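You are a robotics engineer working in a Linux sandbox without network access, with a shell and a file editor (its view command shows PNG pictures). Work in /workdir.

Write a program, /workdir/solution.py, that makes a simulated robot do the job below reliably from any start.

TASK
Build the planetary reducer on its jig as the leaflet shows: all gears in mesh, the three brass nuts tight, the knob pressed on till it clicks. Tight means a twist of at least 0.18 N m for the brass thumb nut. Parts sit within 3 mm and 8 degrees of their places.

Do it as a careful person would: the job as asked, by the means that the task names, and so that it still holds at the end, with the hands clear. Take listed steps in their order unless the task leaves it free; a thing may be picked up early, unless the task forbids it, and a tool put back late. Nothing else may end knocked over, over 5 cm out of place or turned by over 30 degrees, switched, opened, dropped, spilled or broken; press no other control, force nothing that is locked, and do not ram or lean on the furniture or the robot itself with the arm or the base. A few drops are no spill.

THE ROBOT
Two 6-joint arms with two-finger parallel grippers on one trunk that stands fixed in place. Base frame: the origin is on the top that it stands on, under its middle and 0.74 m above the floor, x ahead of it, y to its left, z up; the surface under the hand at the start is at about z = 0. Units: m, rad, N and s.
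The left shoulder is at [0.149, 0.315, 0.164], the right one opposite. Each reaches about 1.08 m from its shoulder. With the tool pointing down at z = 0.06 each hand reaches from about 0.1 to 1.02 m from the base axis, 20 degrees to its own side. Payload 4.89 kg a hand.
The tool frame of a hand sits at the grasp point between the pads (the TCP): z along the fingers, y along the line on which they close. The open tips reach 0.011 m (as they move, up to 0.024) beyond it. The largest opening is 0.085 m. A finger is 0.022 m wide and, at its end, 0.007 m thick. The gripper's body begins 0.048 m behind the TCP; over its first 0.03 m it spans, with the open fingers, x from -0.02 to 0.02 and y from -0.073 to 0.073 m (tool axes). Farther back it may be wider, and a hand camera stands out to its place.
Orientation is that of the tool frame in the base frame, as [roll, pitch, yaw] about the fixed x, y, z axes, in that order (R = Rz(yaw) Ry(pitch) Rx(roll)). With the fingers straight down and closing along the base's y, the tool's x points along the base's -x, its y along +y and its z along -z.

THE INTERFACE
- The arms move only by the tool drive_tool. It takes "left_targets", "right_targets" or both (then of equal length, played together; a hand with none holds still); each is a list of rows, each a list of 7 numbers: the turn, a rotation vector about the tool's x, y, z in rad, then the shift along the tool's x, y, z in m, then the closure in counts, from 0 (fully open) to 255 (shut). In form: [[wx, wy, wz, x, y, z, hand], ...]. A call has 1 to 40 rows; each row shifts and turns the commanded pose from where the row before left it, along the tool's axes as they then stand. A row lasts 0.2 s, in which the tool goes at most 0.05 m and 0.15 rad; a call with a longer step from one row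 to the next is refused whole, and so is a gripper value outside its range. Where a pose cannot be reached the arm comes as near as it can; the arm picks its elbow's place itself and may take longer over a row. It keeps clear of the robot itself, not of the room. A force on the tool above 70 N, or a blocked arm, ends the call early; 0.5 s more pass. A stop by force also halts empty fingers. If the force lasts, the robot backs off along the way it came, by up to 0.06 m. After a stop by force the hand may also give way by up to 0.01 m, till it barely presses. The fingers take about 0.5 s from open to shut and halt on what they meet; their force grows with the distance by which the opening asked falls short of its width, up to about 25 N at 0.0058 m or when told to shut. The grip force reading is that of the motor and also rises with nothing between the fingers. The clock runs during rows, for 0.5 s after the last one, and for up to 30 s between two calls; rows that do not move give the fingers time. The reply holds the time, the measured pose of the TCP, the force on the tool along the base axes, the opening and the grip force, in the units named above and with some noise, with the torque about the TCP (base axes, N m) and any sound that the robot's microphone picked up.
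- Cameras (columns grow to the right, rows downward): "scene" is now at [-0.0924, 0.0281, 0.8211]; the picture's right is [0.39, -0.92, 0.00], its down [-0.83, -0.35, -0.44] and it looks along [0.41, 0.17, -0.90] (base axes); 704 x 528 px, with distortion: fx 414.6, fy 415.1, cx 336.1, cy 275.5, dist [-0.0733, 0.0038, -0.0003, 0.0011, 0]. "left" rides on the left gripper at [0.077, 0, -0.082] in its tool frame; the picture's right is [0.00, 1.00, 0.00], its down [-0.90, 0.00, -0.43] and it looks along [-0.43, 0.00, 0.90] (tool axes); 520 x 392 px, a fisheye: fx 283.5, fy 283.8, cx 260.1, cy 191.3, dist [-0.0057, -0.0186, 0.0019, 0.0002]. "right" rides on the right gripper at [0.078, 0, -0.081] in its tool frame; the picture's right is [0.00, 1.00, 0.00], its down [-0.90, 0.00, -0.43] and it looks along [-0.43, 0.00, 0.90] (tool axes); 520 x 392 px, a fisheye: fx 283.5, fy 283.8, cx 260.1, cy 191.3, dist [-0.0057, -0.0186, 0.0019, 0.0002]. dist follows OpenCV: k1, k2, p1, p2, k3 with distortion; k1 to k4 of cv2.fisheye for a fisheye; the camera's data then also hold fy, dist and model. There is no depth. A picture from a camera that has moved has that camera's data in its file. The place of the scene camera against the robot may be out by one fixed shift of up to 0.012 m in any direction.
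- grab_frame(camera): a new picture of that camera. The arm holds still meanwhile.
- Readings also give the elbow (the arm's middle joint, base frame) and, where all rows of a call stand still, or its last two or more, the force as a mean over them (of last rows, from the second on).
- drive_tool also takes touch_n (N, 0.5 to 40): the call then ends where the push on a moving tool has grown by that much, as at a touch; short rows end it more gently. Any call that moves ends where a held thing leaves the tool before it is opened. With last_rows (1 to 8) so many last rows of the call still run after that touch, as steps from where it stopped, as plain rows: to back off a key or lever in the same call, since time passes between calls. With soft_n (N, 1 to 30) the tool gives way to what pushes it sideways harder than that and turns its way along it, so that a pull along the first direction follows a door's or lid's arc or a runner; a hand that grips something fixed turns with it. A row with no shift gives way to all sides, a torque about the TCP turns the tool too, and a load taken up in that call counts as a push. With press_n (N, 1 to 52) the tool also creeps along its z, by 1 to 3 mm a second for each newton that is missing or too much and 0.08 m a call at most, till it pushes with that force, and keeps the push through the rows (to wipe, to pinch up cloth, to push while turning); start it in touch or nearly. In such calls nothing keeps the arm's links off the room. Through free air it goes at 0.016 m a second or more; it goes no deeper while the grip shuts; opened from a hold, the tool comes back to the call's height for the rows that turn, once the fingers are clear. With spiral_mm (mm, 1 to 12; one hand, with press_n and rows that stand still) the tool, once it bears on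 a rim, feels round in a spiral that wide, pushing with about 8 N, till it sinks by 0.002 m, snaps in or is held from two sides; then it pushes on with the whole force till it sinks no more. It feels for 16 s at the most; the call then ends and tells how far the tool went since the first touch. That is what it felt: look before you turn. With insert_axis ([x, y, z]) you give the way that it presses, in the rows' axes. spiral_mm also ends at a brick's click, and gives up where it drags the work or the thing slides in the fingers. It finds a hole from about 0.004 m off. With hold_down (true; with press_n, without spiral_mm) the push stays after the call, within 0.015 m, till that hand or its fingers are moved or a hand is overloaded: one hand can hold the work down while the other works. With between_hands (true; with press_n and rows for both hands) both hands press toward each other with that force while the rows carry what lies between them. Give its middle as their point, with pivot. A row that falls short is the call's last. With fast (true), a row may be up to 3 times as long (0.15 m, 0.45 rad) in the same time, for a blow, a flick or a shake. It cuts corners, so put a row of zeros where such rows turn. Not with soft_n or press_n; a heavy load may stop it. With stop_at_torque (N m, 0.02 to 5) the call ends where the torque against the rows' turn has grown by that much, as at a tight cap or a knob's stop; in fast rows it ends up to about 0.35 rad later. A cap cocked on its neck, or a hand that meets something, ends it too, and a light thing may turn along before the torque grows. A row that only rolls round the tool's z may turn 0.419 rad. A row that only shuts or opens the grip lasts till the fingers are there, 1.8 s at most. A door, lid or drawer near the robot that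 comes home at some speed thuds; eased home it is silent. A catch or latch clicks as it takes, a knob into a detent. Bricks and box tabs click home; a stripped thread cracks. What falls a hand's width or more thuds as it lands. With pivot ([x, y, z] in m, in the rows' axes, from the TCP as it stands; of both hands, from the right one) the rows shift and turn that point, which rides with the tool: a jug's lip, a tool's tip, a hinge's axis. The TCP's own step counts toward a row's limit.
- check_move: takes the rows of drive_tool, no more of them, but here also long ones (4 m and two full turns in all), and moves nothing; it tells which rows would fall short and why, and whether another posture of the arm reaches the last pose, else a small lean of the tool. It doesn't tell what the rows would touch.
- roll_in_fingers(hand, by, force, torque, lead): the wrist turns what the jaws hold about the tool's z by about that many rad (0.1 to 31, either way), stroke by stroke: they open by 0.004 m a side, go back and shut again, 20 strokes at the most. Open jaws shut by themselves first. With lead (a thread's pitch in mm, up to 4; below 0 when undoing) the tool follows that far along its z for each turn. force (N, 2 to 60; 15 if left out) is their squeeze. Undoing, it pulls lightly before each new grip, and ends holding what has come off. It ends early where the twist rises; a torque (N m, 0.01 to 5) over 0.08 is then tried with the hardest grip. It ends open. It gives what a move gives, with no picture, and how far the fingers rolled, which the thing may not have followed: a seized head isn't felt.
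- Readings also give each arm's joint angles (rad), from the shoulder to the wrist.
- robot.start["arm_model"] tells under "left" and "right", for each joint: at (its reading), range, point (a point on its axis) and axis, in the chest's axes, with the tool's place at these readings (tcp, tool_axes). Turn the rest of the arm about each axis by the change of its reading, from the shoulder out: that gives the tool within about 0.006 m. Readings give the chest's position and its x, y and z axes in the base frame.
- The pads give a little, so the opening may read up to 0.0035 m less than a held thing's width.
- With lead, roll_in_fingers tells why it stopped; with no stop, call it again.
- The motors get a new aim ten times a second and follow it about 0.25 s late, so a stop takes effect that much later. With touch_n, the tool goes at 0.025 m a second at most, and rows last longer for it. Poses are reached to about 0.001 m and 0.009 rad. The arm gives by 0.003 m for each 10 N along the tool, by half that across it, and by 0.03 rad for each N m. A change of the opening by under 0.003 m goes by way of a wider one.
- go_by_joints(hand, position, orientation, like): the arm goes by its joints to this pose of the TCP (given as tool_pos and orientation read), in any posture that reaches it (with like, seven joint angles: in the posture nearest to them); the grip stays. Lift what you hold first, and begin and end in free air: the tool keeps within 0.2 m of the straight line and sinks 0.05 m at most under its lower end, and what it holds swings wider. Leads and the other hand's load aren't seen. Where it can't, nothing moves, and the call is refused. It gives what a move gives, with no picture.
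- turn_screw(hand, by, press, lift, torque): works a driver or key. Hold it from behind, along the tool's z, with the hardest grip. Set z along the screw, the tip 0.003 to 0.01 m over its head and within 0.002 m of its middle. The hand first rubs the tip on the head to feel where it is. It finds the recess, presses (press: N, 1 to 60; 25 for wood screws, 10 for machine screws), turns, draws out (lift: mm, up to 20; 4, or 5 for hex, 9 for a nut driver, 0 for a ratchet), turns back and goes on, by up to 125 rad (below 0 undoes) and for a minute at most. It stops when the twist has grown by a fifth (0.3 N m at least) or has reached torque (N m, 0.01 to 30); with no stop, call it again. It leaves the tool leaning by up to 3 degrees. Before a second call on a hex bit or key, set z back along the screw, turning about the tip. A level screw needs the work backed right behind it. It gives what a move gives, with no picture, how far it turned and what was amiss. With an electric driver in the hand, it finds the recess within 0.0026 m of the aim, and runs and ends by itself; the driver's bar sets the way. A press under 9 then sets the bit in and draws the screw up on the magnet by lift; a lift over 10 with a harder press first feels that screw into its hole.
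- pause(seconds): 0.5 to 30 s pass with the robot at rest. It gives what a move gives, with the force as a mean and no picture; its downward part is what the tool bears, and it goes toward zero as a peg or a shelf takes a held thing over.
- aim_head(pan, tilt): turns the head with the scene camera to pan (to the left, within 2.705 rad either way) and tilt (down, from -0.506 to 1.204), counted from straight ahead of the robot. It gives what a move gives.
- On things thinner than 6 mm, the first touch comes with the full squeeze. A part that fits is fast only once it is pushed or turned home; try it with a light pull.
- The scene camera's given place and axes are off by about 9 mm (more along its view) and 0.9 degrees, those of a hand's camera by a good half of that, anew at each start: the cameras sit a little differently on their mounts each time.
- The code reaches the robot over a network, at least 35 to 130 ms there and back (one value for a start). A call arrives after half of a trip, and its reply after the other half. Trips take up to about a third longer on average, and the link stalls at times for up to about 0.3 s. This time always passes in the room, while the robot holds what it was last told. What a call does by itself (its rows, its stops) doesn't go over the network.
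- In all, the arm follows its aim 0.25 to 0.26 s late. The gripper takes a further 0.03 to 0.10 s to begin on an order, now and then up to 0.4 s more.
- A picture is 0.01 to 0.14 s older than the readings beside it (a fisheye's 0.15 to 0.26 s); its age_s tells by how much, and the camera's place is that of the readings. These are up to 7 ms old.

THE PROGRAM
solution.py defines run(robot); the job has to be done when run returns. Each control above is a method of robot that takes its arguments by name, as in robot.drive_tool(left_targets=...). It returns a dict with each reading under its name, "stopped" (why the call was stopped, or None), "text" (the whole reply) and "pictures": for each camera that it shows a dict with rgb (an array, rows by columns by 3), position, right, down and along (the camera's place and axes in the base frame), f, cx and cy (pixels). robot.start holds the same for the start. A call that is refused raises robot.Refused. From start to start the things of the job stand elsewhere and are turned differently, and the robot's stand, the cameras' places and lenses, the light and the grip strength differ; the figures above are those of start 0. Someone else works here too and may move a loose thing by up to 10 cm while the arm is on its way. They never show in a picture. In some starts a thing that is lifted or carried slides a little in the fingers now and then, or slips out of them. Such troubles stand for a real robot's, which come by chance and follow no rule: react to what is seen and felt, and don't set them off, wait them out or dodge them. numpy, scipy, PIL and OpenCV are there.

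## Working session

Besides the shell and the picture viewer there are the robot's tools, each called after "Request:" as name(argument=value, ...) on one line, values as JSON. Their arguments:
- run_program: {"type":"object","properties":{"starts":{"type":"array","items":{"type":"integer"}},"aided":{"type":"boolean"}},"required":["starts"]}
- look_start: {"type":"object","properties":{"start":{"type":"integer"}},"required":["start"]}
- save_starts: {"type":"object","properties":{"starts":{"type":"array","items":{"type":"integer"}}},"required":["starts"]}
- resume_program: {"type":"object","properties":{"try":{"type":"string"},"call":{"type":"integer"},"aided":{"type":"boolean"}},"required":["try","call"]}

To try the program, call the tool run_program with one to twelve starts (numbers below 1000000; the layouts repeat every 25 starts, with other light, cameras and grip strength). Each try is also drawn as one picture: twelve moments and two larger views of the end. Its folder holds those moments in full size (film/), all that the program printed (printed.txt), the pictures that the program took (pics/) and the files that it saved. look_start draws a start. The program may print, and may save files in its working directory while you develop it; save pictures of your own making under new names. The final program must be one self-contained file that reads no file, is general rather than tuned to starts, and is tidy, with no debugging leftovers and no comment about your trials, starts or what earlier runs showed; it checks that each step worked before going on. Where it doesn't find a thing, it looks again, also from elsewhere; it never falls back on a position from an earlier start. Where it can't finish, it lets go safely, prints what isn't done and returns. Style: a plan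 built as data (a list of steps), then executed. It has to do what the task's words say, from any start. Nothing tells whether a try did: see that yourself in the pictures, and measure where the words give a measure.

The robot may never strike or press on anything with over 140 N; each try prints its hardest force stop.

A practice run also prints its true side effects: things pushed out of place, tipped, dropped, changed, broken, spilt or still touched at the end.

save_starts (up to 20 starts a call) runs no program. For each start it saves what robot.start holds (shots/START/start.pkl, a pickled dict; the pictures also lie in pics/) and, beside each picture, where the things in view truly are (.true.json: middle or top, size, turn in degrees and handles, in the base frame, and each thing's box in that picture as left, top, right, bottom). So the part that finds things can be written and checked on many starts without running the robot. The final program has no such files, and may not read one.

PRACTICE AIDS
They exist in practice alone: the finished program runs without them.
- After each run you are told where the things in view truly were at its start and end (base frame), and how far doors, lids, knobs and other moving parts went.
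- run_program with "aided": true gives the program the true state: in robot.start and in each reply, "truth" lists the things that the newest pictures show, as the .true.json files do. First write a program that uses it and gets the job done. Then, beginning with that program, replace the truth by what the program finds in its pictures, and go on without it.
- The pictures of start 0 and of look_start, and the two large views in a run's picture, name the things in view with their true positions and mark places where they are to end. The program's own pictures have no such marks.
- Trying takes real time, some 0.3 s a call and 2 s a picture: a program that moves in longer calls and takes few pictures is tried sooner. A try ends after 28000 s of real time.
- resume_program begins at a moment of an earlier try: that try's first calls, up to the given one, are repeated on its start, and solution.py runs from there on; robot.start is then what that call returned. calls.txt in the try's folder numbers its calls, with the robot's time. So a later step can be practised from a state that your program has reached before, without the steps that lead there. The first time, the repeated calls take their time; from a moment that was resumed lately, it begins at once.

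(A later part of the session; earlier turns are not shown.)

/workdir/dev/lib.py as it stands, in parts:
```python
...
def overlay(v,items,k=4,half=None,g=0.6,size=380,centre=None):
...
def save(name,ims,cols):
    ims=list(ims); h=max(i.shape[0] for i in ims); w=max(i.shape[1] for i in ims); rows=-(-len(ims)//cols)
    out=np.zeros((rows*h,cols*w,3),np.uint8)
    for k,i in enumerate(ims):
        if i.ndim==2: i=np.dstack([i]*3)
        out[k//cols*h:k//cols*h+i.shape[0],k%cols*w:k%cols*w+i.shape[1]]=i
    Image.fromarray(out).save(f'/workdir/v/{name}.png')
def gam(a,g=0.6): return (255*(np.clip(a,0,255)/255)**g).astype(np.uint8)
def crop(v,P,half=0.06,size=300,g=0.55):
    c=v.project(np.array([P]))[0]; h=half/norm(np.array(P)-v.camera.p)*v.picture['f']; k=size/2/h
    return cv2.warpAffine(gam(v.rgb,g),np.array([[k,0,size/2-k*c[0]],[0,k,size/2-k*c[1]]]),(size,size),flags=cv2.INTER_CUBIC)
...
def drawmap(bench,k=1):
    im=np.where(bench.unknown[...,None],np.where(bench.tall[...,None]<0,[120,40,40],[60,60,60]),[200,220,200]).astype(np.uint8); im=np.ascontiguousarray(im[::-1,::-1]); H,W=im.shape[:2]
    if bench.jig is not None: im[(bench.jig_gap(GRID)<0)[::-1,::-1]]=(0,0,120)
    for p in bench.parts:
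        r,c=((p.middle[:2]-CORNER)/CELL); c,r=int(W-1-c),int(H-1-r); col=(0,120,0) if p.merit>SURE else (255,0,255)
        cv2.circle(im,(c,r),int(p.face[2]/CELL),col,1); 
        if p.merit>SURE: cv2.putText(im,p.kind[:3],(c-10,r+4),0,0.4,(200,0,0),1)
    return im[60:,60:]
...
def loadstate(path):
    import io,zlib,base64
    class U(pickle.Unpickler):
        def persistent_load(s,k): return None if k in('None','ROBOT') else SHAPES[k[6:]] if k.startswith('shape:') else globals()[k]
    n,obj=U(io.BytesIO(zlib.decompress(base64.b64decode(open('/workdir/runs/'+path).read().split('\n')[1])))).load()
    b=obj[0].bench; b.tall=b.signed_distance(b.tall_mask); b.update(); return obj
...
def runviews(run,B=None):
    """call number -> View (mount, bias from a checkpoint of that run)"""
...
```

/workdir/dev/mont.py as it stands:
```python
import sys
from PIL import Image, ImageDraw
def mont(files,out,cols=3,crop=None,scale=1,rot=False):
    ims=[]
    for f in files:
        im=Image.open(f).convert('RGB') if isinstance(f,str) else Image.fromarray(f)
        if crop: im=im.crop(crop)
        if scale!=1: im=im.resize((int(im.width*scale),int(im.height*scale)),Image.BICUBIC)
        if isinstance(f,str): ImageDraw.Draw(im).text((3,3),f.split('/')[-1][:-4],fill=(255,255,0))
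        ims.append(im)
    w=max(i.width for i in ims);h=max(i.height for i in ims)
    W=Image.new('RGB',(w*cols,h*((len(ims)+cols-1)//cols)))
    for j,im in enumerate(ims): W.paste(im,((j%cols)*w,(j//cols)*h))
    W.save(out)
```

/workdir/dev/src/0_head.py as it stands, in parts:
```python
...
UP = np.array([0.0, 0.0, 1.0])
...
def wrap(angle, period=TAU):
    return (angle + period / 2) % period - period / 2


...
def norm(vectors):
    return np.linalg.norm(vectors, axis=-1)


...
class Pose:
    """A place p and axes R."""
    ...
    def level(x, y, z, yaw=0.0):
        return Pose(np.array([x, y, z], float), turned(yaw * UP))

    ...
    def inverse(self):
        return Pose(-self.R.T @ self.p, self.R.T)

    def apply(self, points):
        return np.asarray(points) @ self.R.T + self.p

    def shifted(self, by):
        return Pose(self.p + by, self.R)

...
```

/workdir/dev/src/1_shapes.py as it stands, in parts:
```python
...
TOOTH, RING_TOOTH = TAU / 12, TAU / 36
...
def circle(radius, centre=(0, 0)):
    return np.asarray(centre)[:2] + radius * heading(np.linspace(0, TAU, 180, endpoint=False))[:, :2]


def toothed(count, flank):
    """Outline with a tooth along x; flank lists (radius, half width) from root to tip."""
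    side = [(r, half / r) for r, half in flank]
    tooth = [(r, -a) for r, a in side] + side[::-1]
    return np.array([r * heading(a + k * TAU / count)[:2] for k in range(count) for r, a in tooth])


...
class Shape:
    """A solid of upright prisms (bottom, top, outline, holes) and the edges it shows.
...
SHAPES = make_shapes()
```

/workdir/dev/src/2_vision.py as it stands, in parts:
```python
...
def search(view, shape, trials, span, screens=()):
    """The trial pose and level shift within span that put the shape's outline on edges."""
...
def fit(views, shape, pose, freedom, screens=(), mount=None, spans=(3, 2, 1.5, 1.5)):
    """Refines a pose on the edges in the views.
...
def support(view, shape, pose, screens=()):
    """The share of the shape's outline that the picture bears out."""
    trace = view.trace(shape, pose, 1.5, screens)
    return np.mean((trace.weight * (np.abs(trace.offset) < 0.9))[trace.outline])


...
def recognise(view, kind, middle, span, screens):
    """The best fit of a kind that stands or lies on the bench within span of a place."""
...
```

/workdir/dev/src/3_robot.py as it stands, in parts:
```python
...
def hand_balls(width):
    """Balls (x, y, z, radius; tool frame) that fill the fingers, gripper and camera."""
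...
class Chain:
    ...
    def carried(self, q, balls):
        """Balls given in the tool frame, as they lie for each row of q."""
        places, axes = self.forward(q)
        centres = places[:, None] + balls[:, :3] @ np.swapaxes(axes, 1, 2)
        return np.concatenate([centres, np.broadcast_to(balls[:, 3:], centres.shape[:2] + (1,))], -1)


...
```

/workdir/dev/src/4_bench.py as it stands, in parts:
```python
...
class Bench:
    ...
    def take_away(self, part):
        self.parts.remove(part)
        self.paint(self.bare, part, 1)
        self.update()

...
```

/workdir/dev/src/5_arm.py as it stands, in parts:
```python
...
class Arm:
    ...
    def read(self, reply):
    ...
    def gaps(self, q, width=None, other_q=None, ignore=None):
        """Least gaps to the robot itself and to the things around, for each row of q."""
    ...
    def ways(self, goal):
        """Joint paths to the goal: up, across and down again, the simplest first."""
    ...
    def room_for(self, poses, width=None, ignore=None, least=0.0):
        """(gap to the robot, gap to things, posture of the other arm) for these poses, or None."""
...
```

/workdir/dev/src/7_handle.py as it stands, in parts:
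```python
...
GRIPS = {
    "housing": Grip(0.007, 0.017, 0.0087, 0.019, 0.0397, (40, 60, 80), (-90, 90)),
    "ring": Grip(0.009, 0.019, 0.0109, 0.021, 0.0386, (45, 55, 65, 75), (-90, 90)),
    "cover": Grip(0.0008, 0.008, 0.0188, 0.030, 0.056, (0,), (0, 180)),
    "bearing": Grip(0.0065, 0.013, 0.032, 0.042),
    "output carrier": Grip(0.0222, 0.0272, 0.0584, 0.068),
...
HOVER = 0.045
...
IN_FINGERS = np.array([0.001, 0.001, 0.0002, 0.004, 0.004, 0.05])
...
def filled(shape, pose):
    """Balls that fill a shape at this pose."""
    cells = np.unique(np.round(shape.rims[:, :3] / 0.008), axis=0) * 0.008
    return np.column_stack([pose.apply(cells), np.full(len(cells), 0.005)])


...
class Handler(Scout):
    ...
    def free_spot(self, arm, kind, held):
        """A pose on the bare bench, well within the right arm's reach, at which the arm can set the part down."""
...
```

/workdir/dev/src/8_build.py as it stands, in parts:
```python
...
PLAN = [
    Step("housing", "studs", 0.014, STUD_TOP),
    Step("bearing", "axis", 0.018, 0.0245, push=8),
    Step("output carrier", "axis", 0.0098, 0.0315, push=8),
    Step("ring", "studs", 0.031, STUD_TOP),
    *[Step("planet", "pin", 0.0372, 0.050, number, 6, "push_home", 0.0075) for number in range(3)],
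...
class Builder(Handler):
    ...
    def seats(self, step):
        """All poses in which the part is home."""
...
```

```bash
cd /workdir && cat >> dev/lib.py <<'E'
def at_call(run,call=None):
    """Builder with the bench of the step's checkpoint and the arms as at this call (default: first TROUBLE)"""
    L=open(f'/workdir/runs/{run}/log.txt').read().split('\n'); last={}; step=0; grip=None
    for l in L:
        if '# STEP' in l: step=int(l.split()[2])
        if call is None and 'TROUBLE' in l and 'clear way' in l: break
        m=re.search(r' p\[(.*?)\] o\[(.*?)\].* w([0-9.]+)',l)
        if m and not l.startswith(' '):
            if call is not None and int(l.split()[0])>call: break
            last['left' if 'left' in l.split(' p[')[0] else 'right']=m
    B=loadstate(f'{run}/state_{step}.b64')[0]
    for h,m in last.items():
        a=getattr(B,h); a.at=a.aim=Pose(np.array([float(x) for x in m.group(1).split()])/1000+a.bias,Rotation.from_euler('xyz',np.radians([float(x) for x in m.group(2).split()])).as_matrix())
        a.width=float(m.group(3)); q=a.chain.inverse([a.at],margin=0); a.q=q if q is not None else a.q
    return B,step
E
cat > dev/e2.py <<'E'
from lib import *
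import collections
for k,hand,kind in ((2,'right','output carrier'),(6,'left','ring'),(11,'left','ring'),(12,'left','ring')):
    B,step=at_call(f'027_start{k}'); a=getattr(B,hand)
    part=min((p for p in B.bench.parts if p.kind==kind),key=lambda p:norm((p.pose.p-a.at.p)[:2]))
    B.bench.take_away(part); B.kind,B.grip,B.holder=kind,GRIPS[kind],a
    B.held=a.at.inverse()@Pose.level(*part.pose.p[:2],0.045,part.pose.yaw); a.cargo=filled(SHAPES[kind],B.held)
    spot=B.free_spot(a,kind,B.held); goal=(spot@B.held.inverse()).shifted(HOVER*UP)
    room=a.room_for([goal,spot@B.held.inverse()],ignore=B.bench.jig,least=-1)
    print(k,'spot',spot.p.round(3),'q now',a.q.round(2),'q goal',a.chain.inverse([goal]).round(2),'room',np.round(room[:2],3),'other',room[2].round(2))
    a.other.q=room[2]
    n=0
    for rise,across,fall in a.ways(goal):
        path=np.vstack([rise,across,fall]); own,around=a.gaps(path); level=around[len(rise)-1:len(rise)+len(across)]
        lowest=a.chain.carried(across,np.vstack([hand_balls(a.width),a.cargo])); n+=1
        if n<8: print('   own %.3f@%d (first %.3f last %.3f) level %.3f around %.3f@%d (first %.3f last %.3f) low %.3f'%(own.min(),own.argmin(),own[0],own[-1],level.min(),around.min(),around.argmin(),around[0],around[-1],(lowest[...,2]-lowest[...,3]).min()),len(rise),len(across),len(fall))
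    print('   ways',n)
E
dev/py e2.py
```

```text
2 spot [0.152 0.248 0.   ] q now [[ 1.17  0.66  1.39  2.03  1.32 -1.62]] q goal [[ 1.14  0.53  1.59  2.11  1.32 -1.65]] room [0.027 0.041] other [[ 0.19 -0.21  0.76  0.55  1.57 -0.01]]
   own 0.021@0 (first 0.021 last 0.027) level 0.040 around 0.040@0 (first 0.040 last 0.054) low 0.040 2 3 2
   own 0.021@0 (first 0.021 last 0.027) level 0.040 around 0.040@0 (first 0.040 last 0.054) low 0.043 2 3 2
   own 0.016@2 (first 0.021 last 0.027) level 0.047 around 0.040@0 (first 0.040 last 0.054) low 0.073 3 3 3
   own 0.001@3 (first 0.021 last 0.027) level 0.062 around 0.040@0 (first 0.040 last 0.054) low 0.103 4 3 4
   own -0.004@4 (first 0.021 last 0.027) level 0.062 around 0.040@0 (first 0.040 last 0.054) low 0.143 5 3 5
   own -0.003@3 (first 0.021 last 0.027) level 0.062 around 0.040@0 (first 0.040 last 0.054) low 0.204 7 3 7
   own -0.003@4 (first 0.021 last 0.027) level 0.062 around 0.040@0 (first 0.040 last 0.054) low 0.283 10 3 10
   ways 37
6 spot [0.184 0.024 0.   ] q now [[-2.01 -0.36  2.58  1.83  1.89  2.48]] q goal [[ 0.67 -0.19  2.7   2.71  1.11 -1.14]] room [0.013 0.042] other [[-0.41 -0.21  0.76  0.55  1.57 -0.  ]]
   own 0.001@0 (first 0.001 last 0.032) level -0.041 around -0.041@25 (first 0.001 last 0.045) low -0.029 2 49 2
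   own 0.001@0 (first 0.001 last 0.032) level -0.041 around -0.041@25 (first 0.001 last 0.045) low -0.014 2 49 2
   own 0.001@0 (first 0.001 last 0.032) level -0.024 around -0.024@26 (first 0.001 last 0.045) low 0.017 3 49 3
   own -0.003@3 (first 0.001 last 0.032) level -0.004 around -0.004@41 (first 0.001 last 0.045) low 0.047 4 49 4
   own -0.007@4 (first 0.001 last 0.032) level 0.025 around 0.001@0 (first 0.001 last 0.045) low 0.087 5 49 5
   own -0.008@4 (first 0.001 last 0.032) level 0.062 around 0.001@0 (first 0.001 last 0.045) low 0.148 7 49 7
   own -0.007@4 (first 0.001 last 0.032) level 0.062 around 0.001@0 (first 0.001 last 0.045) low 0.228 10 49 10
   ways 37
11 spot [0.232 0.04  0.   ] q now [[-1.95 -0.43  2.59  1.7   1.76  2.78]] q goal [[ 0.59 -0.16  2.7   2.82  1.15 -0.96]] room [0.013 0.026] other [[-0.41 -0.2   0.75  0.55  1.57 -0.01]]
   own 0.000@0 (first 0.000 last 0.031) level -0.043 around -0.043@23 (first 0.018 last 0.046) low -0.025 2 49 2
   own 0.000@0 (first 0.000 last 0.031) level -0.042 around -0.042@23 (first 0.018 last 0.046) low -0.010 2 49 2
   own -0.006@2 (first 0.000 last 0.031) level -0.027 around -0.027@24 (first 0.018 last 0.046) low 0.020 3 49 3
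   own -0.023@3 (first 0.000 last 0.031) level -0.004 around -0.004@42 (first 0.018 last 0.046) low 0.050 4 49 4
   own -0.029@4 (first 0.000 last 0.031) level 0.026 around 0.018@0 (first 0.018 last 0.046) low 0.090 5 49 5
   own -0.029@4 (first 0.000 last 0.031) level 0.062 around 0.018@0 (first 0.018 last 0.046) low 0.151 7 49 7
   own -0.029@4 (first 0.000 last 0.031) level 0.062 around 0.018@0 (first 0.018 last 0.046) low 0.231 10 49 10
   ways 37
12 spot [0.12 0.2  0.  ] q now [[-0.92 -0.16  2.47  2.31  1.57  1.83]] q goal [[ 0.71 -0.48  2.65  2.17  1.57  1.37]] room [0.015 0.056] other [[ 1.    0.44  1.59  2.01  1.59 -0.11]]
   own -0.062@14 (first 0.040 last 0.015) level -0.023 around -0.023@14 (first 0.062 last 0.041) low 0.040 2 17 2
   own -0.064@14 (first 0.040 last 0.015) level -0.011 around -0.011@14 (first 0.062 last 0.041) low 0.052 2 17 2
   own -0.065@13 (first 0.040 last 0.015) level 0.001 around 0.001@13 (first 0.062 last 0.041) low 0.082 3 17 3
   own -0.062@14 (first 0.040 last 0.015) level 0.031 around 0.031@15 (first 0.062 last 0.041) low 0.112 4 17 4
   own -0.071@15 (first 0.040 last 0.015) level 0.062 around 0.041@26 (first 0.062 last 0.041) low 0.152 5 17 5
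   own -0.067@17 (first 0.040 last 0.015) level 0.062 around 0.041@30 (first 0.062 last 0.041) low 0.212 7 17 7
   own -0.069@22 (first 0.040 last 0.015) level 0.062 around 0.041@36 (first 0.062 last 0.041) low 0.292 10 17 10
   ways 37
```

```bash
cd /workdir && f(){ grep -v ' pic ' | sed 's/  */ /g; s/{right: /{/; s/o\[-\?1[78][0-9.]* /o[/; s/soft_n: 20/S/; s/touch_n: /t/; s/press_n: /P/; s/ T\[[^]]*\]//' | cut -c1-175; }; echo == 5; grep -A14 -B7 -m1 'TROUBLE' runs/027_start5/log.txt | f; echo == 9; grep -B3 -m1 'TROUBLE' runs/027_start9/log.txt | f; sed -n '/STEP 1/,$p' runs/027_start9/log.txt | grep -A9 -B8 -m1 TROUBLE | f; echo == 7;  grep -B5 -A3 -m1 'TROUBLE' runs/027_start7/log.txt | f
```

```text
== 5
 # examine bearing 1. [0.1689 0.4771 0. ] {'bearing': 0.77} [0.1702 0.477 0. ] [-0.1183 0. ]
69 t208.2 {left: 11 t6 S} p[180.3 488.3 33.6] o[28.7 44.8] F[0.9 0.3 -0.3] w0.0418 
70 t209.6 {left: 4 t4 S} p[177.7 485.4 26.6] o[28.7 44.8] F[0.1 0.2 -0.3] w0.0418 
71 t211.2 {left: 1} p[177.7 485.4 26.6] o[28.7 44.8] F[0.14 0.15 0.24] w0.0318 
 # grip bearing 0.03 [ 2.56 -0.35 28.92] [ 3.12 -0. 29.1 ]
72 t213.1 {left: 6 S} p[177.3 485.8 71.7] o[28.6 44.8] F[-0.8 0.2 -1.0] w0.0 
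73 t213.9 {left: 2} p[177.3 485.7 71.6] o[28.7 44.8] F[0.57 -0.66 -0.55] w0.0 stopped in row 1 (left hand): the held thing left the tool
 # TROUBLE the part slipped out of the fingers
74 t215.2 {left: 1} p[177.2 485.7 71.5] o[28.7 44.8] F[0.12 -0.01 -0.09] w0.0423 
75 t216.6 {left: 12 S} p[177.9 486.0 99.7] o[28.6 44.8] F[-0.9 0.1 -1.0] w0.0423 left hand out of reach approached as far as the arm can: row 4 (row 4: the arm would meet the 
 # TROUBLE the arm fell short of its aim
76 t225.4 {left: 40} p[463.1 481.6 93.5] o[-1.9 126.7] F[-0.6 -0.1 0.7] w0.0423 
77 t228.1 {left: 10} p[502.6 451.3 86.6] o[0.0 89.9] F[0.19 0.01 0.17] w0.0423 
 # examine bearing 0.51 [0.5053 0.4764 0. ] {'bearing': 0.27}
79 t235.5 {left: 32} p[378.2 420.1 299.8] o[0.1 -90.3] F[-0.01 0.03 0.16] w0.0423 
81 t239.0 {left: 11} p[377.6 500.3 299.8] o[17.1 -90.2] F[0.02 0.13 0.04] w0.0423 
83 t242.9 {left: 13} p[278.3 519.7 298.8] o[17.0 -53.9] F[-0.06 -0.04 -0.07] w0.0423 
85 t248.7 {23} p[334.2 -332.2 299.8] o[0.0 -90.1] F[0.02 0.1 -0.22] w0.0189 
== 9
 # in hand 0.79 0.8 True [-1.28 0.12 -0.24] [-0.21 -0.12 1.43]
47 t147.3 {16} p[351.5 202.4 132.3] o[0.4 -148.8] F[-0.2 0.6 -0.2] w0.0 stopped in row 11: the held thing left the tool
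 # TROUBLE the part slipped out of the fingers
102 t267.5 {1} p[252.4 14.4 29.9] o[0.1 -120.0] F[-0.33 -0.25 -0.07] w0.0318 
 # grip bearing 0.03 [ 0.18 -0.24 29.9 ] [ 0. 0. 29.9]
103 t269.4 {6 S} p[252.7 14.5 74.8] o[0.1 -120.0] F[0.3 -0.5 -0.6] w0.0318 
104 t270.4 {2} p[252.8 14.6 74.7] o[0.1 -120.0] F[0.2 0.06 -0.33] w0.0318 
 # in hand 0.82 0.88 True [-0.6204 0.0196 -0.0907] [-0.0455 -0.3348 0.0015]
106 t273.9 {left: 10} p[248.0 246.4 674.1] o[-0.1 168.5] F[-0.56 -0.72 -0.1] w0.0852 
107 t277.5 {17} p[293.5 179.9 133.8] o[-0.4 179.8] F[-0.14 0.81 0.15] w0.0002 stopped in row 15: the held thing left the tool
 # TROUBLE the part slipped out of the fingers
108 t278.6 {1} p[293.5 179.9 133.7] o[-0.4 179.8] F[0.27 0.12 0.3] w0.0423 
109 t280.0 {4 S} p[293.5 180.0 159.3] o[-0.4 179.8] F[0.6 -0.2 0.0] w0.0423 
110 t282.7 {10} p[276.6 181.0 204.4] o[-0.4 179.8] F[-0.34 -0.07 0.12] w0.0423 
112 t286.1 {11} p[318.1 181.0 106.8] o[-0.4 179.8] F[0.22 0.03 -0.47] w0.0423 
 # fallen in [0.3582 0.3452 0.3993 0.4046]
114 t292.1 {24} p[498.4 144.4 87.6] o[-0.1 -67.6] F[0.06 0.1 -0.25] w0.0423 
== 7
376 t778.6 {6 S} p[428.0 -293.1 75.7] o[-0.1 -110.1] F[-0.6 -0.6 -1.2] w0.0263 
377 t779.6 {2} p[428.1 -293.1 75.6] o[-0.1 -110.1] F[-0.02 -0.15 0.05] w0.0263 
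 # in hand 0.91 0.97 True [-0.0536 0.2022 0.0993] [ 0.0023 -0.04 -0.1601]
379 t783.8 {20} p[306.9 31.1 132.4] o[-0.2 -131.9] F[-0.1 0.1 0.0] w0.0 stopped in row 16: the held thing left the tool
 # TROUBLE the part slipped out of the fingers
380 t784.9 {1} p[307.1 30.9 132.4] o[-0.2 -131.9] F[-0.15 0.18 0.03] w0.0363 
381 t786.2 {4 S} p[306.9 31.0 160.3] o[-0.2 -131.9] F[0.3 -0.7 -0.5] w0.0363 
382 t788.9 {10} p[296.0 18.0 203.4] o[-0.2 -135.0] F[-0.18 -0.35 -0.12] w0.0363 
```

```bash
cd /workdir && sed -n '/STEP 12/,/STEP 13/p' runs/027_start3/log.txt | grep '#' | cut -c1-130 | awk '/felt/{n++; if(n%7!=1) next} {print}' | head -70
```

```text
   # STEP 12 sun
   # examine nut 0.95 [0.3148 0.4117 0.    ] {'nut': 0.58, 'sun': 0.8} [0.3129 0.4118 0.    ] [1.42 0.  ]
   # hold merit 0.
   # examine sun 1. [0.3129 0.4118 0.    ] {'sun': 0.8} [0.3127 0.4119 0.    ] [1.2 0. ]
   # grip sun 0.01 [-0.12 -0.07 39.1 ] [ 0.    0.   38.79]
   # in hand 0.69 0.66 False [-2.05  0.29  2.2 ] [ 0.3238 -0.653   0.2326]
   # in hand 0.74 0.74 True [-0.4272 -0.2048 -0.0332] [0.0059 0.0401 0.2788]
   # examine sun 1. [0.424 0.28  0.   ] {'sun': 0.78} [0.4235 0.2769 0.    ] [0.669 0.   ]
   # hold merit 0.01
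   # examine sun 1. [0.4235 0.2769 0.    ] {'sun': 0.77} [0.4234 0.2773 0.    ] [0.7908 0.    ]
   # grip sun 0.01 [ 0.25  0.42 38.8 ] [ 0.    0.   38.79]
   # in hand 0.68 0.74 True [-1.13  0.2   0.05] [ 0.0318 -0.1213 -0.0511]
   # in hand 0.69 0.69 True [ 0.2384 -0.285   0.096 ] [ 0.0145 -0.1511 -0.269 ]
   # aimed [ 0.24 -0.62 13.75] -0.36
   # pressed 67.25 [0.6 0.8 0.3]
   # pressed 65.85 [0.8 1.6 5.6]
   # in hand 0.6 0.5 False [-9.39  1.53  0.49] [-3.85  0.96 -4.71]
   # felt 1 0 0 66.69 [-0.2  2.8  3.9] [0.05 0.   0.  ]
   # felt -1 -1 0 66.55 [1.2 0.9 5.8] [ 0.01 -0.01 -0.02]
   # in hand 0.64 0.67 True [ 0.5351 -0.0704  0.0289] [0.   0.09 1.38]
   # aimed [-0.37 -0.48 14.6 ] -0.34
   # pressed 66.7 [ 0.2 -0.1  2.2]
   # pressed 66.5 [-0.3  0.7  4.5]
   # in hand 0.69 0.68 True [-0.2995 -0.2099  0.0428] [ 0.0204 -0.0259 -0.1895]
   # felt 1 0 0 66.68 [-0.2 -0.1  3.2] [0.01 0.05 0.01]
   # felt -1 -1 0 66.4 [0.  1.3 2.6] [ 0.02  0.03 -0.03]
   # TROUBLE the sun does not go in
   # in hand 0.64 0.53 False [ 4.7  -0.22  8.96] [2.06 3.62 1.02]
   # examine sun 1. [0.168 0.264 0.   ] {'sun': 0.74} [0.1642 0.2495 0.    ] [-4.78  0.  ]
   # hold merit 0.01
   # examine sun 1. [0.1642 0.2495 0.    ] {'sun': 0.79} [0.1643 0.2495 0.    ] [-4.54  0.  ]
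   # grip sun 0.01 [-0.17  0.28 39.5 ] [ 0.    0.   38.79]
   # in hand 0.7 0.72 True [-1.23  0.16  0.06] [ 0.035  -0.1389 -0.5233]
   # in hand 0.64 0.67 True [0.3236 0.0614 0.0843] [ 0.012  -0.1176 -0.6606]
   # aimed [ 0.6  -0.52 14.25] -0.13
   # pressed 67.35 [-0.3 -0.1  2. ]
   # pressed 67.25 [-0.5  0.1  4.5]
   # in hand 0.61 0.65 True [-0.1021  0.0194 -0.0063] [-0.0108 -0.0411  0.7899]
   # felt 0 0 2 67.35 [ 0.9 -0.6  2. ] [-0.02 -0.07  0.02]
   # pressed 65.95 [0.1 0.9 2.5]
   # pressed 64.85 [0.9 2.6 5. ]
   # in hand 0.6 0.53 False [-0.16 -0.85  3.91] [4.56 2.44 4.  ]
   # felt -1 0 0 60.71 [3.4 4.7 3.7] [ 0.11 -0.13  0.04]
   # felt 2 0 0 60.61 [-0.7  2.2  2.7] [ 0.04  0.11 -0.04]
   # pressed 59.3 [0.2 0.4 2.1]
   # pressed 58.91 [0.6 1.9 5.3]
   # in hand 0.55 0.53 False [0.1592 0.086  0.0147] [ 0.11 -0.41  5.02]
   # felt 1 1 0 54.6 [-0.1  0.  -0.3] [-0.03 -0.03  0.  ]
   # pressed 52.6 [-0.1 -0.1  2.7]
   # in hand 0.61 0.59 False [-0.756   0.0962 -0.6125] [-0.75 -1.16  0.57]
   # TROUBLE the sun has slid in the fingers
   # in hand 0.6 0.61 True [-0.4162  0.1642  0.0229] [ 0.0227 -0.0228 -0.1597]
   # examine sun 1. [0.328 0.2   0.   ] {'sun': 0.74} [0.3257 0.1963 0.    ] [0.2958 0.    ]
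   # hold merit 0.01
   # examine sun 1. [0.3257 0.1963 0.    ] {'sun': 0.77} [0.3256 0.1964 0.    ] [0.5288 0.    ]
   # grip sun 0.01 [ 0.1   0.29 38.7 ] [ 0.    0.   38.79]
   # in hand 0.66 0.76 True [-0.872   0.4457  0.0521] [ 0.0174 -0.1327  0.4781]
   # in hand 0.62 0.64 True [ 0.6362 -0.1765  0.0883] [-0.1  -0.1   1.31]
   # aimed [-0.36 -0.36 13.66] 0.04
   # pressed 67.36 [0.3 1.  2.6]
   # pressed 65.96 [1.7 1.9 6.4]
   # in hand 0.62 0.6 False [-0.27 -0.32  1.54] [ 0.46  1.51 -1.22]
   # felt -1 1 0 63.84 [1.2 0.8 3.2] [-0.06 -0.07  0.  ]
   # felt 0 0 0 63.94 [1.7 3.1 2.5] [ 0.1  -0.05  0.04]
   # in hand 0.61 0.53 False [-1.85  1.07  3.98] [-2.7   0.97 -5.29]
   # TROUBLE the sun has slid in the fingers
   # in hand 0.64 0.59 False [-0.32 -0.33  1.26] [0.55 5.13 2.29]
   # examine sun 1. [0.328 0.2   0.   ] {'sun': 0.79} [0.3269 0.1946 0.    ] [2.37 0.  ]
   # hold merit 0.01
   # examine sun 1. [0.3269 0.1946 0.    ] {'sun': 0.79} [0.3271 0.1946 0.    ] [2.56 0.  ]
```

```bash
cd /workdir && for k in 0 3 4 7 12; do echo "== $k"; awk '/# STEP/{if(s!="")printf "%s:f%d ",s,n; s=$3; n=0} /# felt/{n++} END{print s":f"n}' runs/027_start$k/log.txt; grep 'carrier turn' runs/027_start$k/log.txt | awk '{printf "%s ",$4} END{print ""}'; done; for k in 0 4 7; do echo == $k; sed -n '/STEP 12/,/STEP 13/p' runs/027_start$k/log.txt | grep -E '# (aimed|pressed|felt|in |check)' | cut -c1-100 | head -14; done
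cat > dev/e1.py <<'E'
from lib import *
ims=[]
for k in (3,4):
    B,V=runviews(f'027_start{k}'); B=loadstate(f'027_start{k}/state_12.b64')[0]
    ns=[n for n in V if V[n].step==11]; v=V[ns[-1]]
    seat=B.seats(PLAN[12])[0]
    ims.append(overlay(v,[(SHAPES[kk],p) for kk,p in B.stack[-3:]],size=400))
    ns=[n for n in V if V[n].step==12 and 'in hand' in V[n].next]
    for n in ns[2:5] if k==3 else ns[:3]: ims.append(crop(V[n],V[n].tool.apply([0,0,0.028]),0.04,400,0.6))
    print(k,[(np.round((p.p-seat.p)[:2]*1000,1),round(np.degrees(wrap(p.yaw,TOOTH)),1)) for _,p in B.stack[-3:]],np.degrees(wrap(seat.yaw,TOOTH)),np.round((seat.p-B.bench.jig.p)*1000,2))
save('a',ims,4)
E
dev/py e1.py
```

```text
== 0
0:f0 1:f0 2:f0 3:f0 4:f0 5:f0 6:f0 7:f2 8:f0 9:f0 10:f0 11:f0 12:f0 13:f0 14:f0 15:f0 16:f0 17:f0
-0.65 -1.64 -1.48 -8.87 -8.53 -8.55 
== 3
0:f0 1:f0 2:f0 3:f0 4:f0 5:f0 6:f0 7:f0 8:f0 9:f0 10:f0 11:f0 12:f64 13:f0 14:f0 15:f0 16:f0 17:f0
1.63 1.22 2.1 6.98 7.15 7.49 
== 4
0:f0 1:f0 2:f0 3:f0 4:f0 5:f0 6:f0 7:f0 8:f0 9:f0 10:f0 11:f4 12:f2 13:f0 14:f0 15:f0 16:f0 17:f0
-1.17 -1.31 -1.37 -5.73 -5.97 -4.1 
== 7
0:f1 1:f0 2:f0 3:f0 4:f0 5:f0 6:f0 7:f0 8:f0 9:f0 10:f0 11:f14 12:f6 13:f4 14:f0 15:f0 16:f0 17:f0
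0.84 2.4 1.6 6.51 7.2 6.7 
== 12
0:f0 1:f0 2:f0 3:f0 4:f0 5:f0 6:f0 7:f1 8:f0
0.2 0.4 0.22 
== 0
   # in hand 0.68 0.62 False [-3.64 -0.22  5.36] [0.73 1.56 0.21]
   # in hand 0.79 0.8 True [ 0.0694 -0.1656 -0.0147] [ 0.0214 -0.0123  0.1629]
   # in hand 0.72 0.75 True [-0.91 -0.13  0.09] [ 0.0348 -0.1857 -0.7312]
   # in hand 0.68 0.66 True [0.91 0.49 0.09] [-0.039  -0.0837  0.1988]
   # aimed [ 0.11  0.52 13.42] -0.38
   # pressed 55.62 [-0.1 -0.5  1.9]
   # in [ 0.21  0.92 -0.58] -0.38
   # check 0.79 [0.3216 0.3116 0.0194] [ 0.11 -1.39]
   # checkpoint 13 real 1658
== 4
   # in hand 0.86 0.88 True [-0.3103  0.023   0.0838] [ 0.0181 -0.1587 -0.1653]
   # in hand 0.7 0.76 True [ 0.2291 -0.054   0.0596] [-0.0284 -0.101   0.8176]
   # aimed [ 0.03  0.39 13.56] 0.11
   # pressed 67.56 [ 0.  -0.3  2.6]
   # pressed 67.36 [-1.4 -0.8  7.4]
   # in hand 0.68 0.7 True [-0.1815 -0.1101 -0.0029] [ 0.0169 -0.035   0.0187]
   # felt 0 0 2 67.46 [-0.6  0.8  2.8] [ 0.05 -0.03 -0.02]
   # felt 0 0 -2 65.06 [ 0.  -0.2 -0.3] [ 0.   -0.03  0.01]
   # pressed 55.66 [-0.1 -0.8  3.4]
   # in [ 0.1237 -0.1237 -0.5395] 0.2
   # check 0.78 [-0.445  -0.6141 -0.0099] [0.0637 0.3576]
   # checkpoint 13 real 1709
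== 7
   # in hand 0.7 0.82 True [-0.3967  0.239   0.0539] [-0.0139 -0.1323 -0.1317]
   # in hand 0.65 0.69 True [0.3237 0.0322 0.0809] [-0.09 -0.1   4.02]
   # aimed [ 0.48 -0.1  13.46] -0.03
   # pressed 67.96 [-0.6 -0.7  1.9]
   # pressed 67.86 [-0.2 -0.3  5.5]
   # in hand 0.69 0.69 True [-0.2929  0.1182  0.0396] [-0.0843 -0.0765  0.0907]
   # felt 0 0 2 67.32 [-0.5  0.5  2.9] [-0.03  0.    0.03]
   # felt 0 0 -2 67.32 [0.1 0.6 3.8] [ 0.02 -0.02  0.01]
   # felt 0 0 4 66.72 [ 0.  -0.5  3. ] [-0.03 -0.02  0.01]
   # pressed 66.82 [-0.1  0.5  3.3]
   # pressed 66.92 [-0.7  0.6  5.7]
   # in hand 0.65 0.59 True [0.1613 0.3015 0.0397] [-0.06 -0.07 -1.92]
   # felt 1 0 0 66.98 [-0.4  0.2  3.3] [ 0.   -0.02 -0.01]
   # felt 0 1 0 66.78 [-0.5 -0.5  2.8] [-0.01 -0.04  0.01]
3 [(array([23.9,  3.3]), np.float64(1.0)), (array([-14.4,  18.9]), np.float64(0.6)), (array([ -9.3, -22.1]), np.float64(-0.1))] -0.13403178203502591 [ 0.09 -0.12 56.2 ]
4 [(array([24. , -1.7]), np.float64(-3.6)), (array([-10. ,  22.3]), np.float64(-3.1)), (array([-14.6, -19.4]), np.float64(-6.8))] 13.563453181801146 [ 0.6 -0.8 56.2]
```

View /workdir/v/a.png

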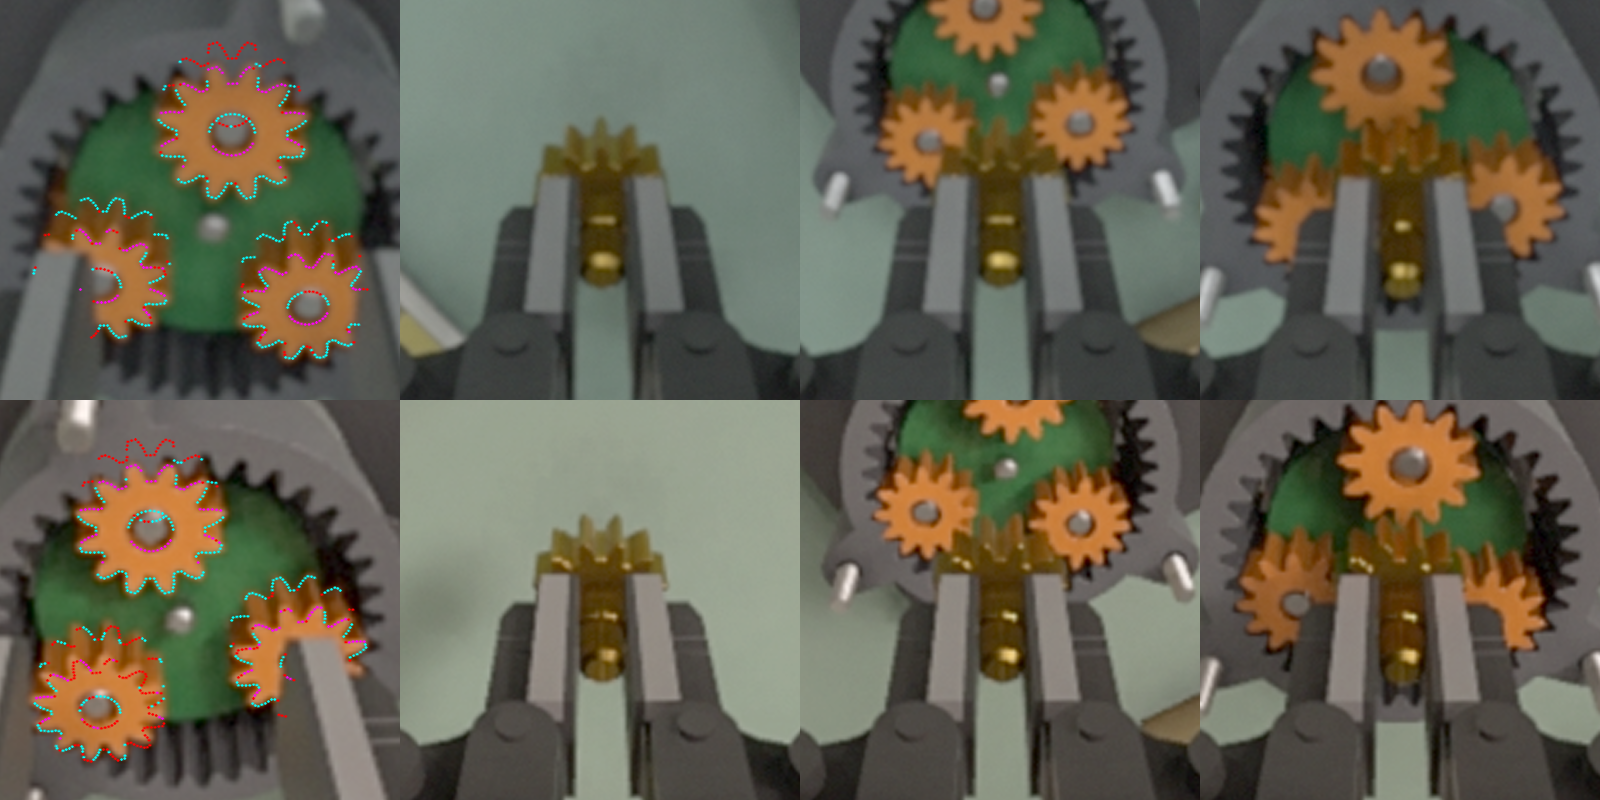

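```bash
cd /workdir && cat > dev/e1.py <<'E'
from lib import *
ims=[];ims2=[]
for k in (0,3,4,7):
    run=f'027_start{k}'; B,V=runviews(run)
    L=open(f'/workdir/runs/{run}/log.txt').read().split('\n')
    ns=[n for n in V if V[n].step==12]
    n1=[n for n in ns if 'in hand' in V[n].next][0]; n0=max(n for n in ns if n<n1)
    i=[i for i,l in enumerate(L) if 'grip sun' in l][0]; m=re.search(r' p\[(.*?)\]',L[i-1]); p=np.array([float(x) for x in m.group(1).split()])/1000+B.right.bias
    v0,v1=V[n0],V[n1]; S=SHAPES['sun']
    f=recognise(v0,'sun',np.array([*p[:2],0.016]),0.004,[]); held=Pose(p,v1.tool.R).inverse()@f.pose; held.p[1]=0
    e=v1.tool@held; h=fit([v1],S,e,IN_FINGERS)
    print(k,round(f.support,2),np.round(held.p*1000,2),np.round(((v1.tool.inverse()@h.pose).p-held.p)*1000,2),round(h.support,2),round(support(v1,S,e),2))
    ims.append(overlay(v0,[(S,f.pose)],size=400)); ims2.append(overlay(v1,[(S,e)],size=400))
save('a',ims+ims2,4)
E
dev/py e1.py
```

```text
0 0.89 [-0.2  0.  38.7] [-0.91  0.11  0.06] 0.59 0.4
3 0.73 [-0.15  0.   39.1 ] [-0.4   0.49  0.09] 0.62 0.47
4 0.79 [ 0.57  0.   39.  ] [-0.3   0.02  0.08] 0.82 0.81
7 0.88 [ 0.16  0.   38.9 ] [-0.4   0.29  0.05] 0.69 0.71
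```

View /workdir/v/a.png

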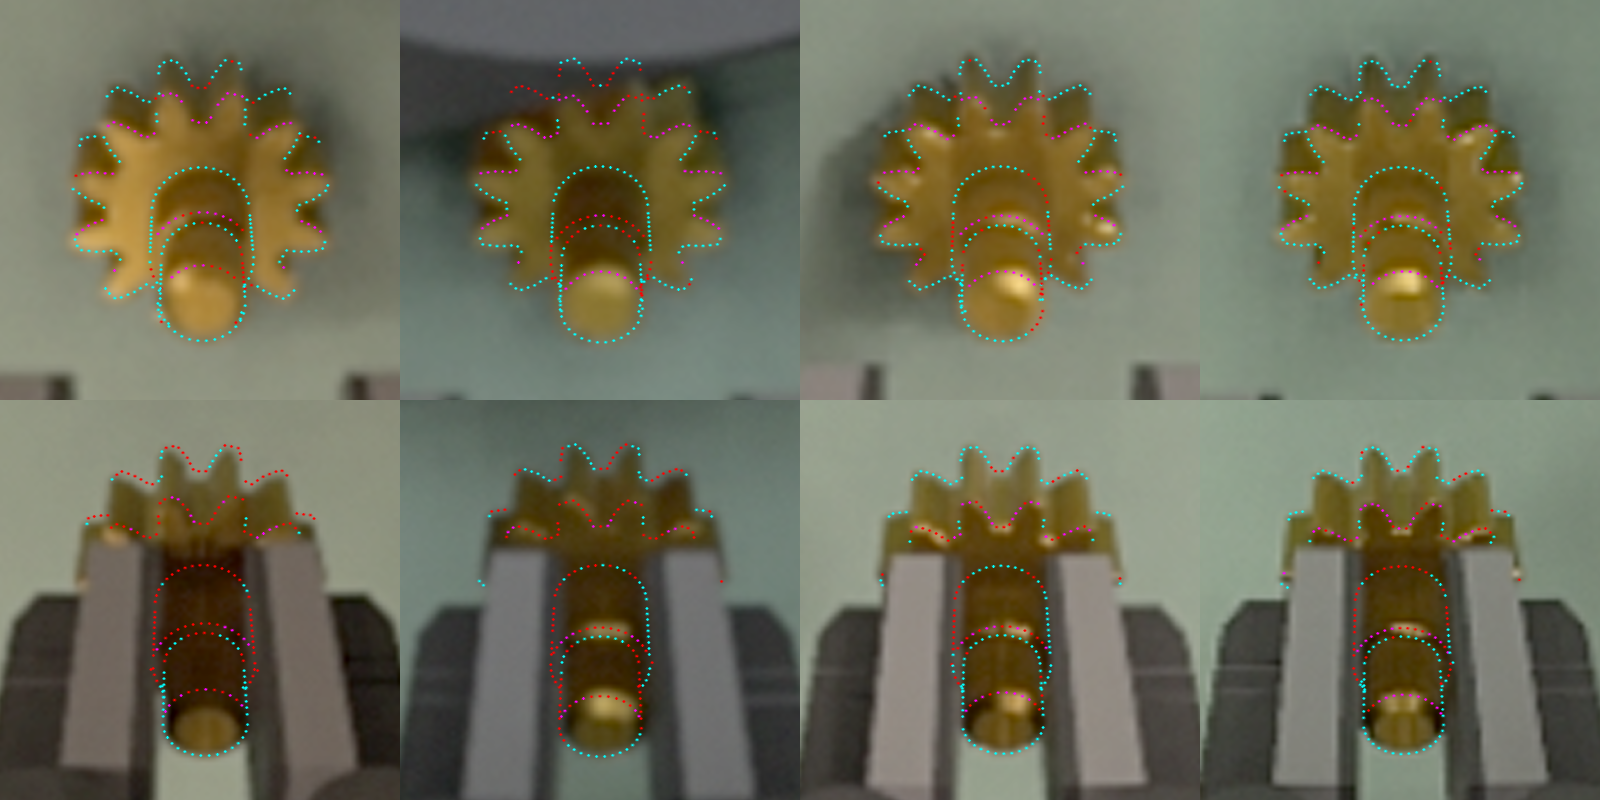

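```bash
cd /workdir && cat > dev/e3.py <<'E'
import glob,re,collections,sys,numpy as np
A=collections.defaultdict(list);Bq=collections.defaultdict(list);C=collections.defaultdict(list);S=collections.defaultdict(list)
for f in sum((sorted(glob.glob(f'/workdir/runs/{r}*/log.txt')) for r in sys.argv[1:]),[]):
    n=0;kind=None;yaw=0;lean=0;felt=0
    for l in open(f):
        m=re.search(r' o\[(.*?)\]',l)
        if m and 'left' not in l[:30]: o=[float(x) for x in m.group(1).split()]; yaw=np.radians(o[2]); lean=abs(o[1])
        if m and 'left' in l[:30]: lean=99
        if '# grip' in l: kind=re.search(r'grip ([a-z ]+?) [0-9]',l).group(1); n=0;felt=0
        if '# felt' in l: felt+=1
        if '# in hand' in l and lean<3:
            w=l.split(); d=[float(x) for x in re.findall(r'\[(.*?)\]',l)[0].split()]; n+=1
            if n<=2: S[kind].append(float(w[3]))
            if w[5]=='True' and n==1: A[kind].append(d)
            if w[5]=='True' and n==2: Bq[kind].append(d)
        if '# in [' in l:
            d=np.array([float(x) for x in re.findall(r'\[(.*?)\]',l)[0].split()]); c,s=np.cos(yaw),np.sin(yaw)
            C[kind].append([c*d[0]+s*d[1],s*d[0]-c*d[1],d[2]])
f=lambda a:'n%2d '%len(a)+' '.join('%+.2f±%.2f'%(m,s) for m,s in zip(np.median(a,0),np.std(a,0))) if a else ''
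for k in A: print('%-15s lift %s | pres %s | in %s | sup %.2f min %.2f'%(k,f(A[k]),f(Bq[k]),f(C[k]),np.median(S[k]),min(S[k])))
E
dev/py e3.py 023 027
```

```text
housing         lift n12 -0.05±0.54 +0.18±0.33 -0.21±0.22 | pres n11 -0.01±0.39 -0.14±0.50 -0.06±2.49 | in n17 +0.18±0.34 -0.18±0.49 +0.26±0.37 | sup 0.84 min 0.71
bearing         lift n10 -0.53±0.28 +0.24±0.25 -0.00±0.07 | pres n 9 +0.01±0.38 -0.11±0.31 +0.01±0.10 | in n14 -0.06±0.38 +0.25±0.42 +0.01±0.18 | sup 0.83 min 0.80
output carrier  lift n 8 -0.05±0.25 -0.02±0.31 -0.01±0.21 | pres n 8 -0.10±0.36 +0.22±0.18 -0.02±0.13 | in n10 -0.31±0.45 +0.07±0.58 +0.34±0.23 | sup 0.81 min 0.70
ring            lift n 9 -0.32±0.23 -0.07±0.43 -0.12±0.20 | pres n 9 +0.17±0.24 -0.02±0.38 -0.00±0.15 | in n11 -0.03±0.31 +0.11±0.37 +0.22±0.20 | sup 0.86 min 0.70
planet          lift n28 -0.33±0.25 +0.20±0.16 +0.11±0.02 | pres n27 +0.14±0.23 -0.05±0.20 +0.04±0.05 | in n33 -0.26±0.42 +0.01±0.35 +5.63±0.43 | sup 0.89 min 0.72
middle carrier  lift n 5 +0.04±0.13 +0.20±0.16 -0.28±0.15 | pres n 5 +0.13±0.43 -0.21±0.26 -0.15±0.11 | in n 6 +0.12±0.29 -0.23±0.30 +0.27±0.33 | sup 0.83 min 0.74
sun             lift n 7 -0.91±0.32 +0.20±0.17 +0.05±0.02 | pres n 9 +0.24±0.35 -0.17±0.22 +0.08±0.05 | in n 5 -0.84±0.42 -0.13±0.21 -0.54±0.40 | sup 0.69 min 0.62
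cover           lift n 4 -0.30±0.55 +0.03±0.36 +0.02±0.11 | pres n 4 +0.03±0.36 +0.05±0.16 +0.02±0.22 | in n 5 +0.01±0.50 +0.17±0.36 +0.36±0.38 | sup 0.88 min 0.72
nut             lift n12 -0.16±0.19 +0.15±0.25 +0.07±0.09 | pres n12 -0.05±0.38 -0.04±0.26 +0.08±0.06 | in n13 -0.01±0.29 +0.17±0.24 +6.10±0.18 | sup 0.95 min 0.84
knob            lift n 4 -0.41±0.14 +0.03±0.11 +0.03±0.09 | pres n 4 +0.22±0.42 +0.39±0.28 +0.10±0.01 | in n 4 -0.00±0.23 +0.25±0.34 +0.13±0.44 | sup 0.98 min 0.82
```

```bash
cd /workdir && cat > dev/e1.py <<'E'
from lib import *
teeth = toothed(12, [(0.0099, 0.00185), (0.0116, 0.00155), (0.0133, 0.0008)]); c=np.zeros(3)
cases=[]
for k in (0,3,4,7):
    run=f'027_start{k}'; B,V=runviews(run)
    L=open(f'/workdir/runs/{run}/log.txt').read().split('\n')
    for i,l in enumerate(L):
        if 'grip sun' not in l and not ('grip planet' in l and k==4): continue
        kind=l.split()[2]; n=int(L[i-1].split()[0]); n0=max(x for x in V if x<n); n1=min(x for x in V if x>n)
        if V[n1].hand!='right': continue
        m=re.search(r' p\[(.*?)\]',L[i-1]); p=np.array([float(x) for x in m.group(1).split()])/1000+B.right.bias
        v0,v1=V[n0],V[n1]; f=recognise(v0,kind,np.array([*p[:2],0.016]),0.004,[]); held=Pose(p,v1.tool.R).inverse()@f.pose; held.p[1]=0
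        cases.append((kind,v1,held))
for z0 in (0,0.0008,0.0012,0.0016):
  for kind,S in (('sun',Shape([(z0,0.012,teeth,[])],[(c,0.005,0.012,0.023),(c,0.0039,0.023,0.0322)],TOOTH)),('planet',Shape([(z0,0.012,teeth,[circle(0.0041)])],period=TOOTH))):
    r=[]
    for kk,v,held in cases:
        if kk==kind: h=fit([v],S,v.tool@held,IN_FINGERS); r.append((((v.tool.inverse()@h.pose).p-held.p)[0]*1000,h.support))
    r=np.array(r); print(z0,kind,r[:,0].round(1),r[:,1].round(2))
B,V=runviews('027_start10'); B,_=at_call('027_start10',10000)
ns=[n for n in V if V[n].step==2]; part=[p for p in B.bench.parts if 'output' in p.kind or p.kind=='knob']; print([(p.kind,p.pose.p.round(3),p.merit) for p in part])
v=V[ns[-1]]; f=recognise(v,'output carrier',np.array([0.172,0.513,0.018]),0.01,[]); print(f.support,f.pose.p,np.degrees(f.pose.tilt),f.pose.R[:,2])
B9,V9=runviews('023_start9'); n9=[n for n in V9 if V9[n].step==2][0]
m=drawmap(B.bench); 
save('a',[cv2.resize(gam(v.rgb),None,fx=1.3,fy=1.3),cv2.resize(gam(V9[n9].rgb),None,fx=1.3,fy=1.3),cv2.resize(m[120:450,130:560],None,fx=1.5,fy=1.5)],2)
E
dev/py e1.py
```

```text
0 sun [-0.9 -0.9 -0.4 -1.1 -1.2 -0.9 -0.9 -0.3 -0.4] [0.59 0.71 0.62 0.67 0.74 0.63 0.64 0.82 0.69]
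0 planet [-0.9 -0.2 -0.5 -0.2 -0.3 -0.8 -0.2] [0.83 0.86 0.91 0.85 0.86 0.88 0.97]
0.0008 sun [-0.5 -0.7 -0.1 -0.7 -0.8 -0.5 -0.5 -0.   0. ] [0.65 0.77 0.67 0.71 0.78 0.74 0.67 0.86 0.81]
0.0008 planet [-0.8 -0.1 -0.3 -0.1 -0.2 -0.4 -0. ] [0.95 0.95 0.93 0.93 0.96 0.91 0.99]
0.0012 sun [-0.3 -0.6  0.1 -0.5 -0.6 -0.2 -0.3  0.2  0.2] [0.65 0.77 0.66 0.72 0.77 0.74 0.69 0.84 0.79]
0.0012 planet [-0.7  0.  -0.2  0.  -0.1 -0.3  0.1] [0.94 0.95 0.93 0.94 0.95 0.84 0.97]
0.0016 sun [-0.2 -0.4  0.3 -0.3 -0.4 -0.  -0.1  0.3  0.4] [0.66 0.75 0.65 0.71 0.76 0.74 0.74 0.84 0.78]
0.0016 planet [-0.6  0.2 -0.   0.2  0.1 -0.3  0.1] [0.95 0.95 0.92 0.96 0.95 0.75 0.94]
[('output carrier', array([0.176, 0.509, 0.   ]), 0.6188571428571429), ('knob', array([0.171, 0.513, 0.   ]), 0.6188571428571429), ('knob', array([0.518, 0.64 , 0.   ]), 0.31481272156758483), ('knob', array([0.225, 0.699, 0.   ]), 0.42139094055203685), ('knob', array([0.426, 0.639, 0.   ]), 0.4066433385015589), ('knob', array([-0.068,  0.148,  0.   ]), 0.3073529411764706), ('output carrier', array([-0.068,  0.175,  0.   ]), 0.4059090909090909), ('output carrier', array([-0.068,  0.1  ,  0.   ]), 0.34908136482939633), ('knob', array([0.391, 0.346, 0.   ]), 1.0), ('output carrier', array([0.456, 0.565, 0.   ]), 0.5423788546255507)]Traceback (most recent call last):
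  File "/workdir/dev/e1.py", line 22, in <module>
    v=V[ns[-1]]; f=recognise(v,'output carrier',np.array([0.172,0.513,0.018]),0.01,[]); print(f.support,f.pose.p,np.degrees(f.pose.tilt),f.pose.R[:,2])
                                                                                                        ^^^^^^^^
AttributeError: 'NoneType' object has no attribute 'p'
```

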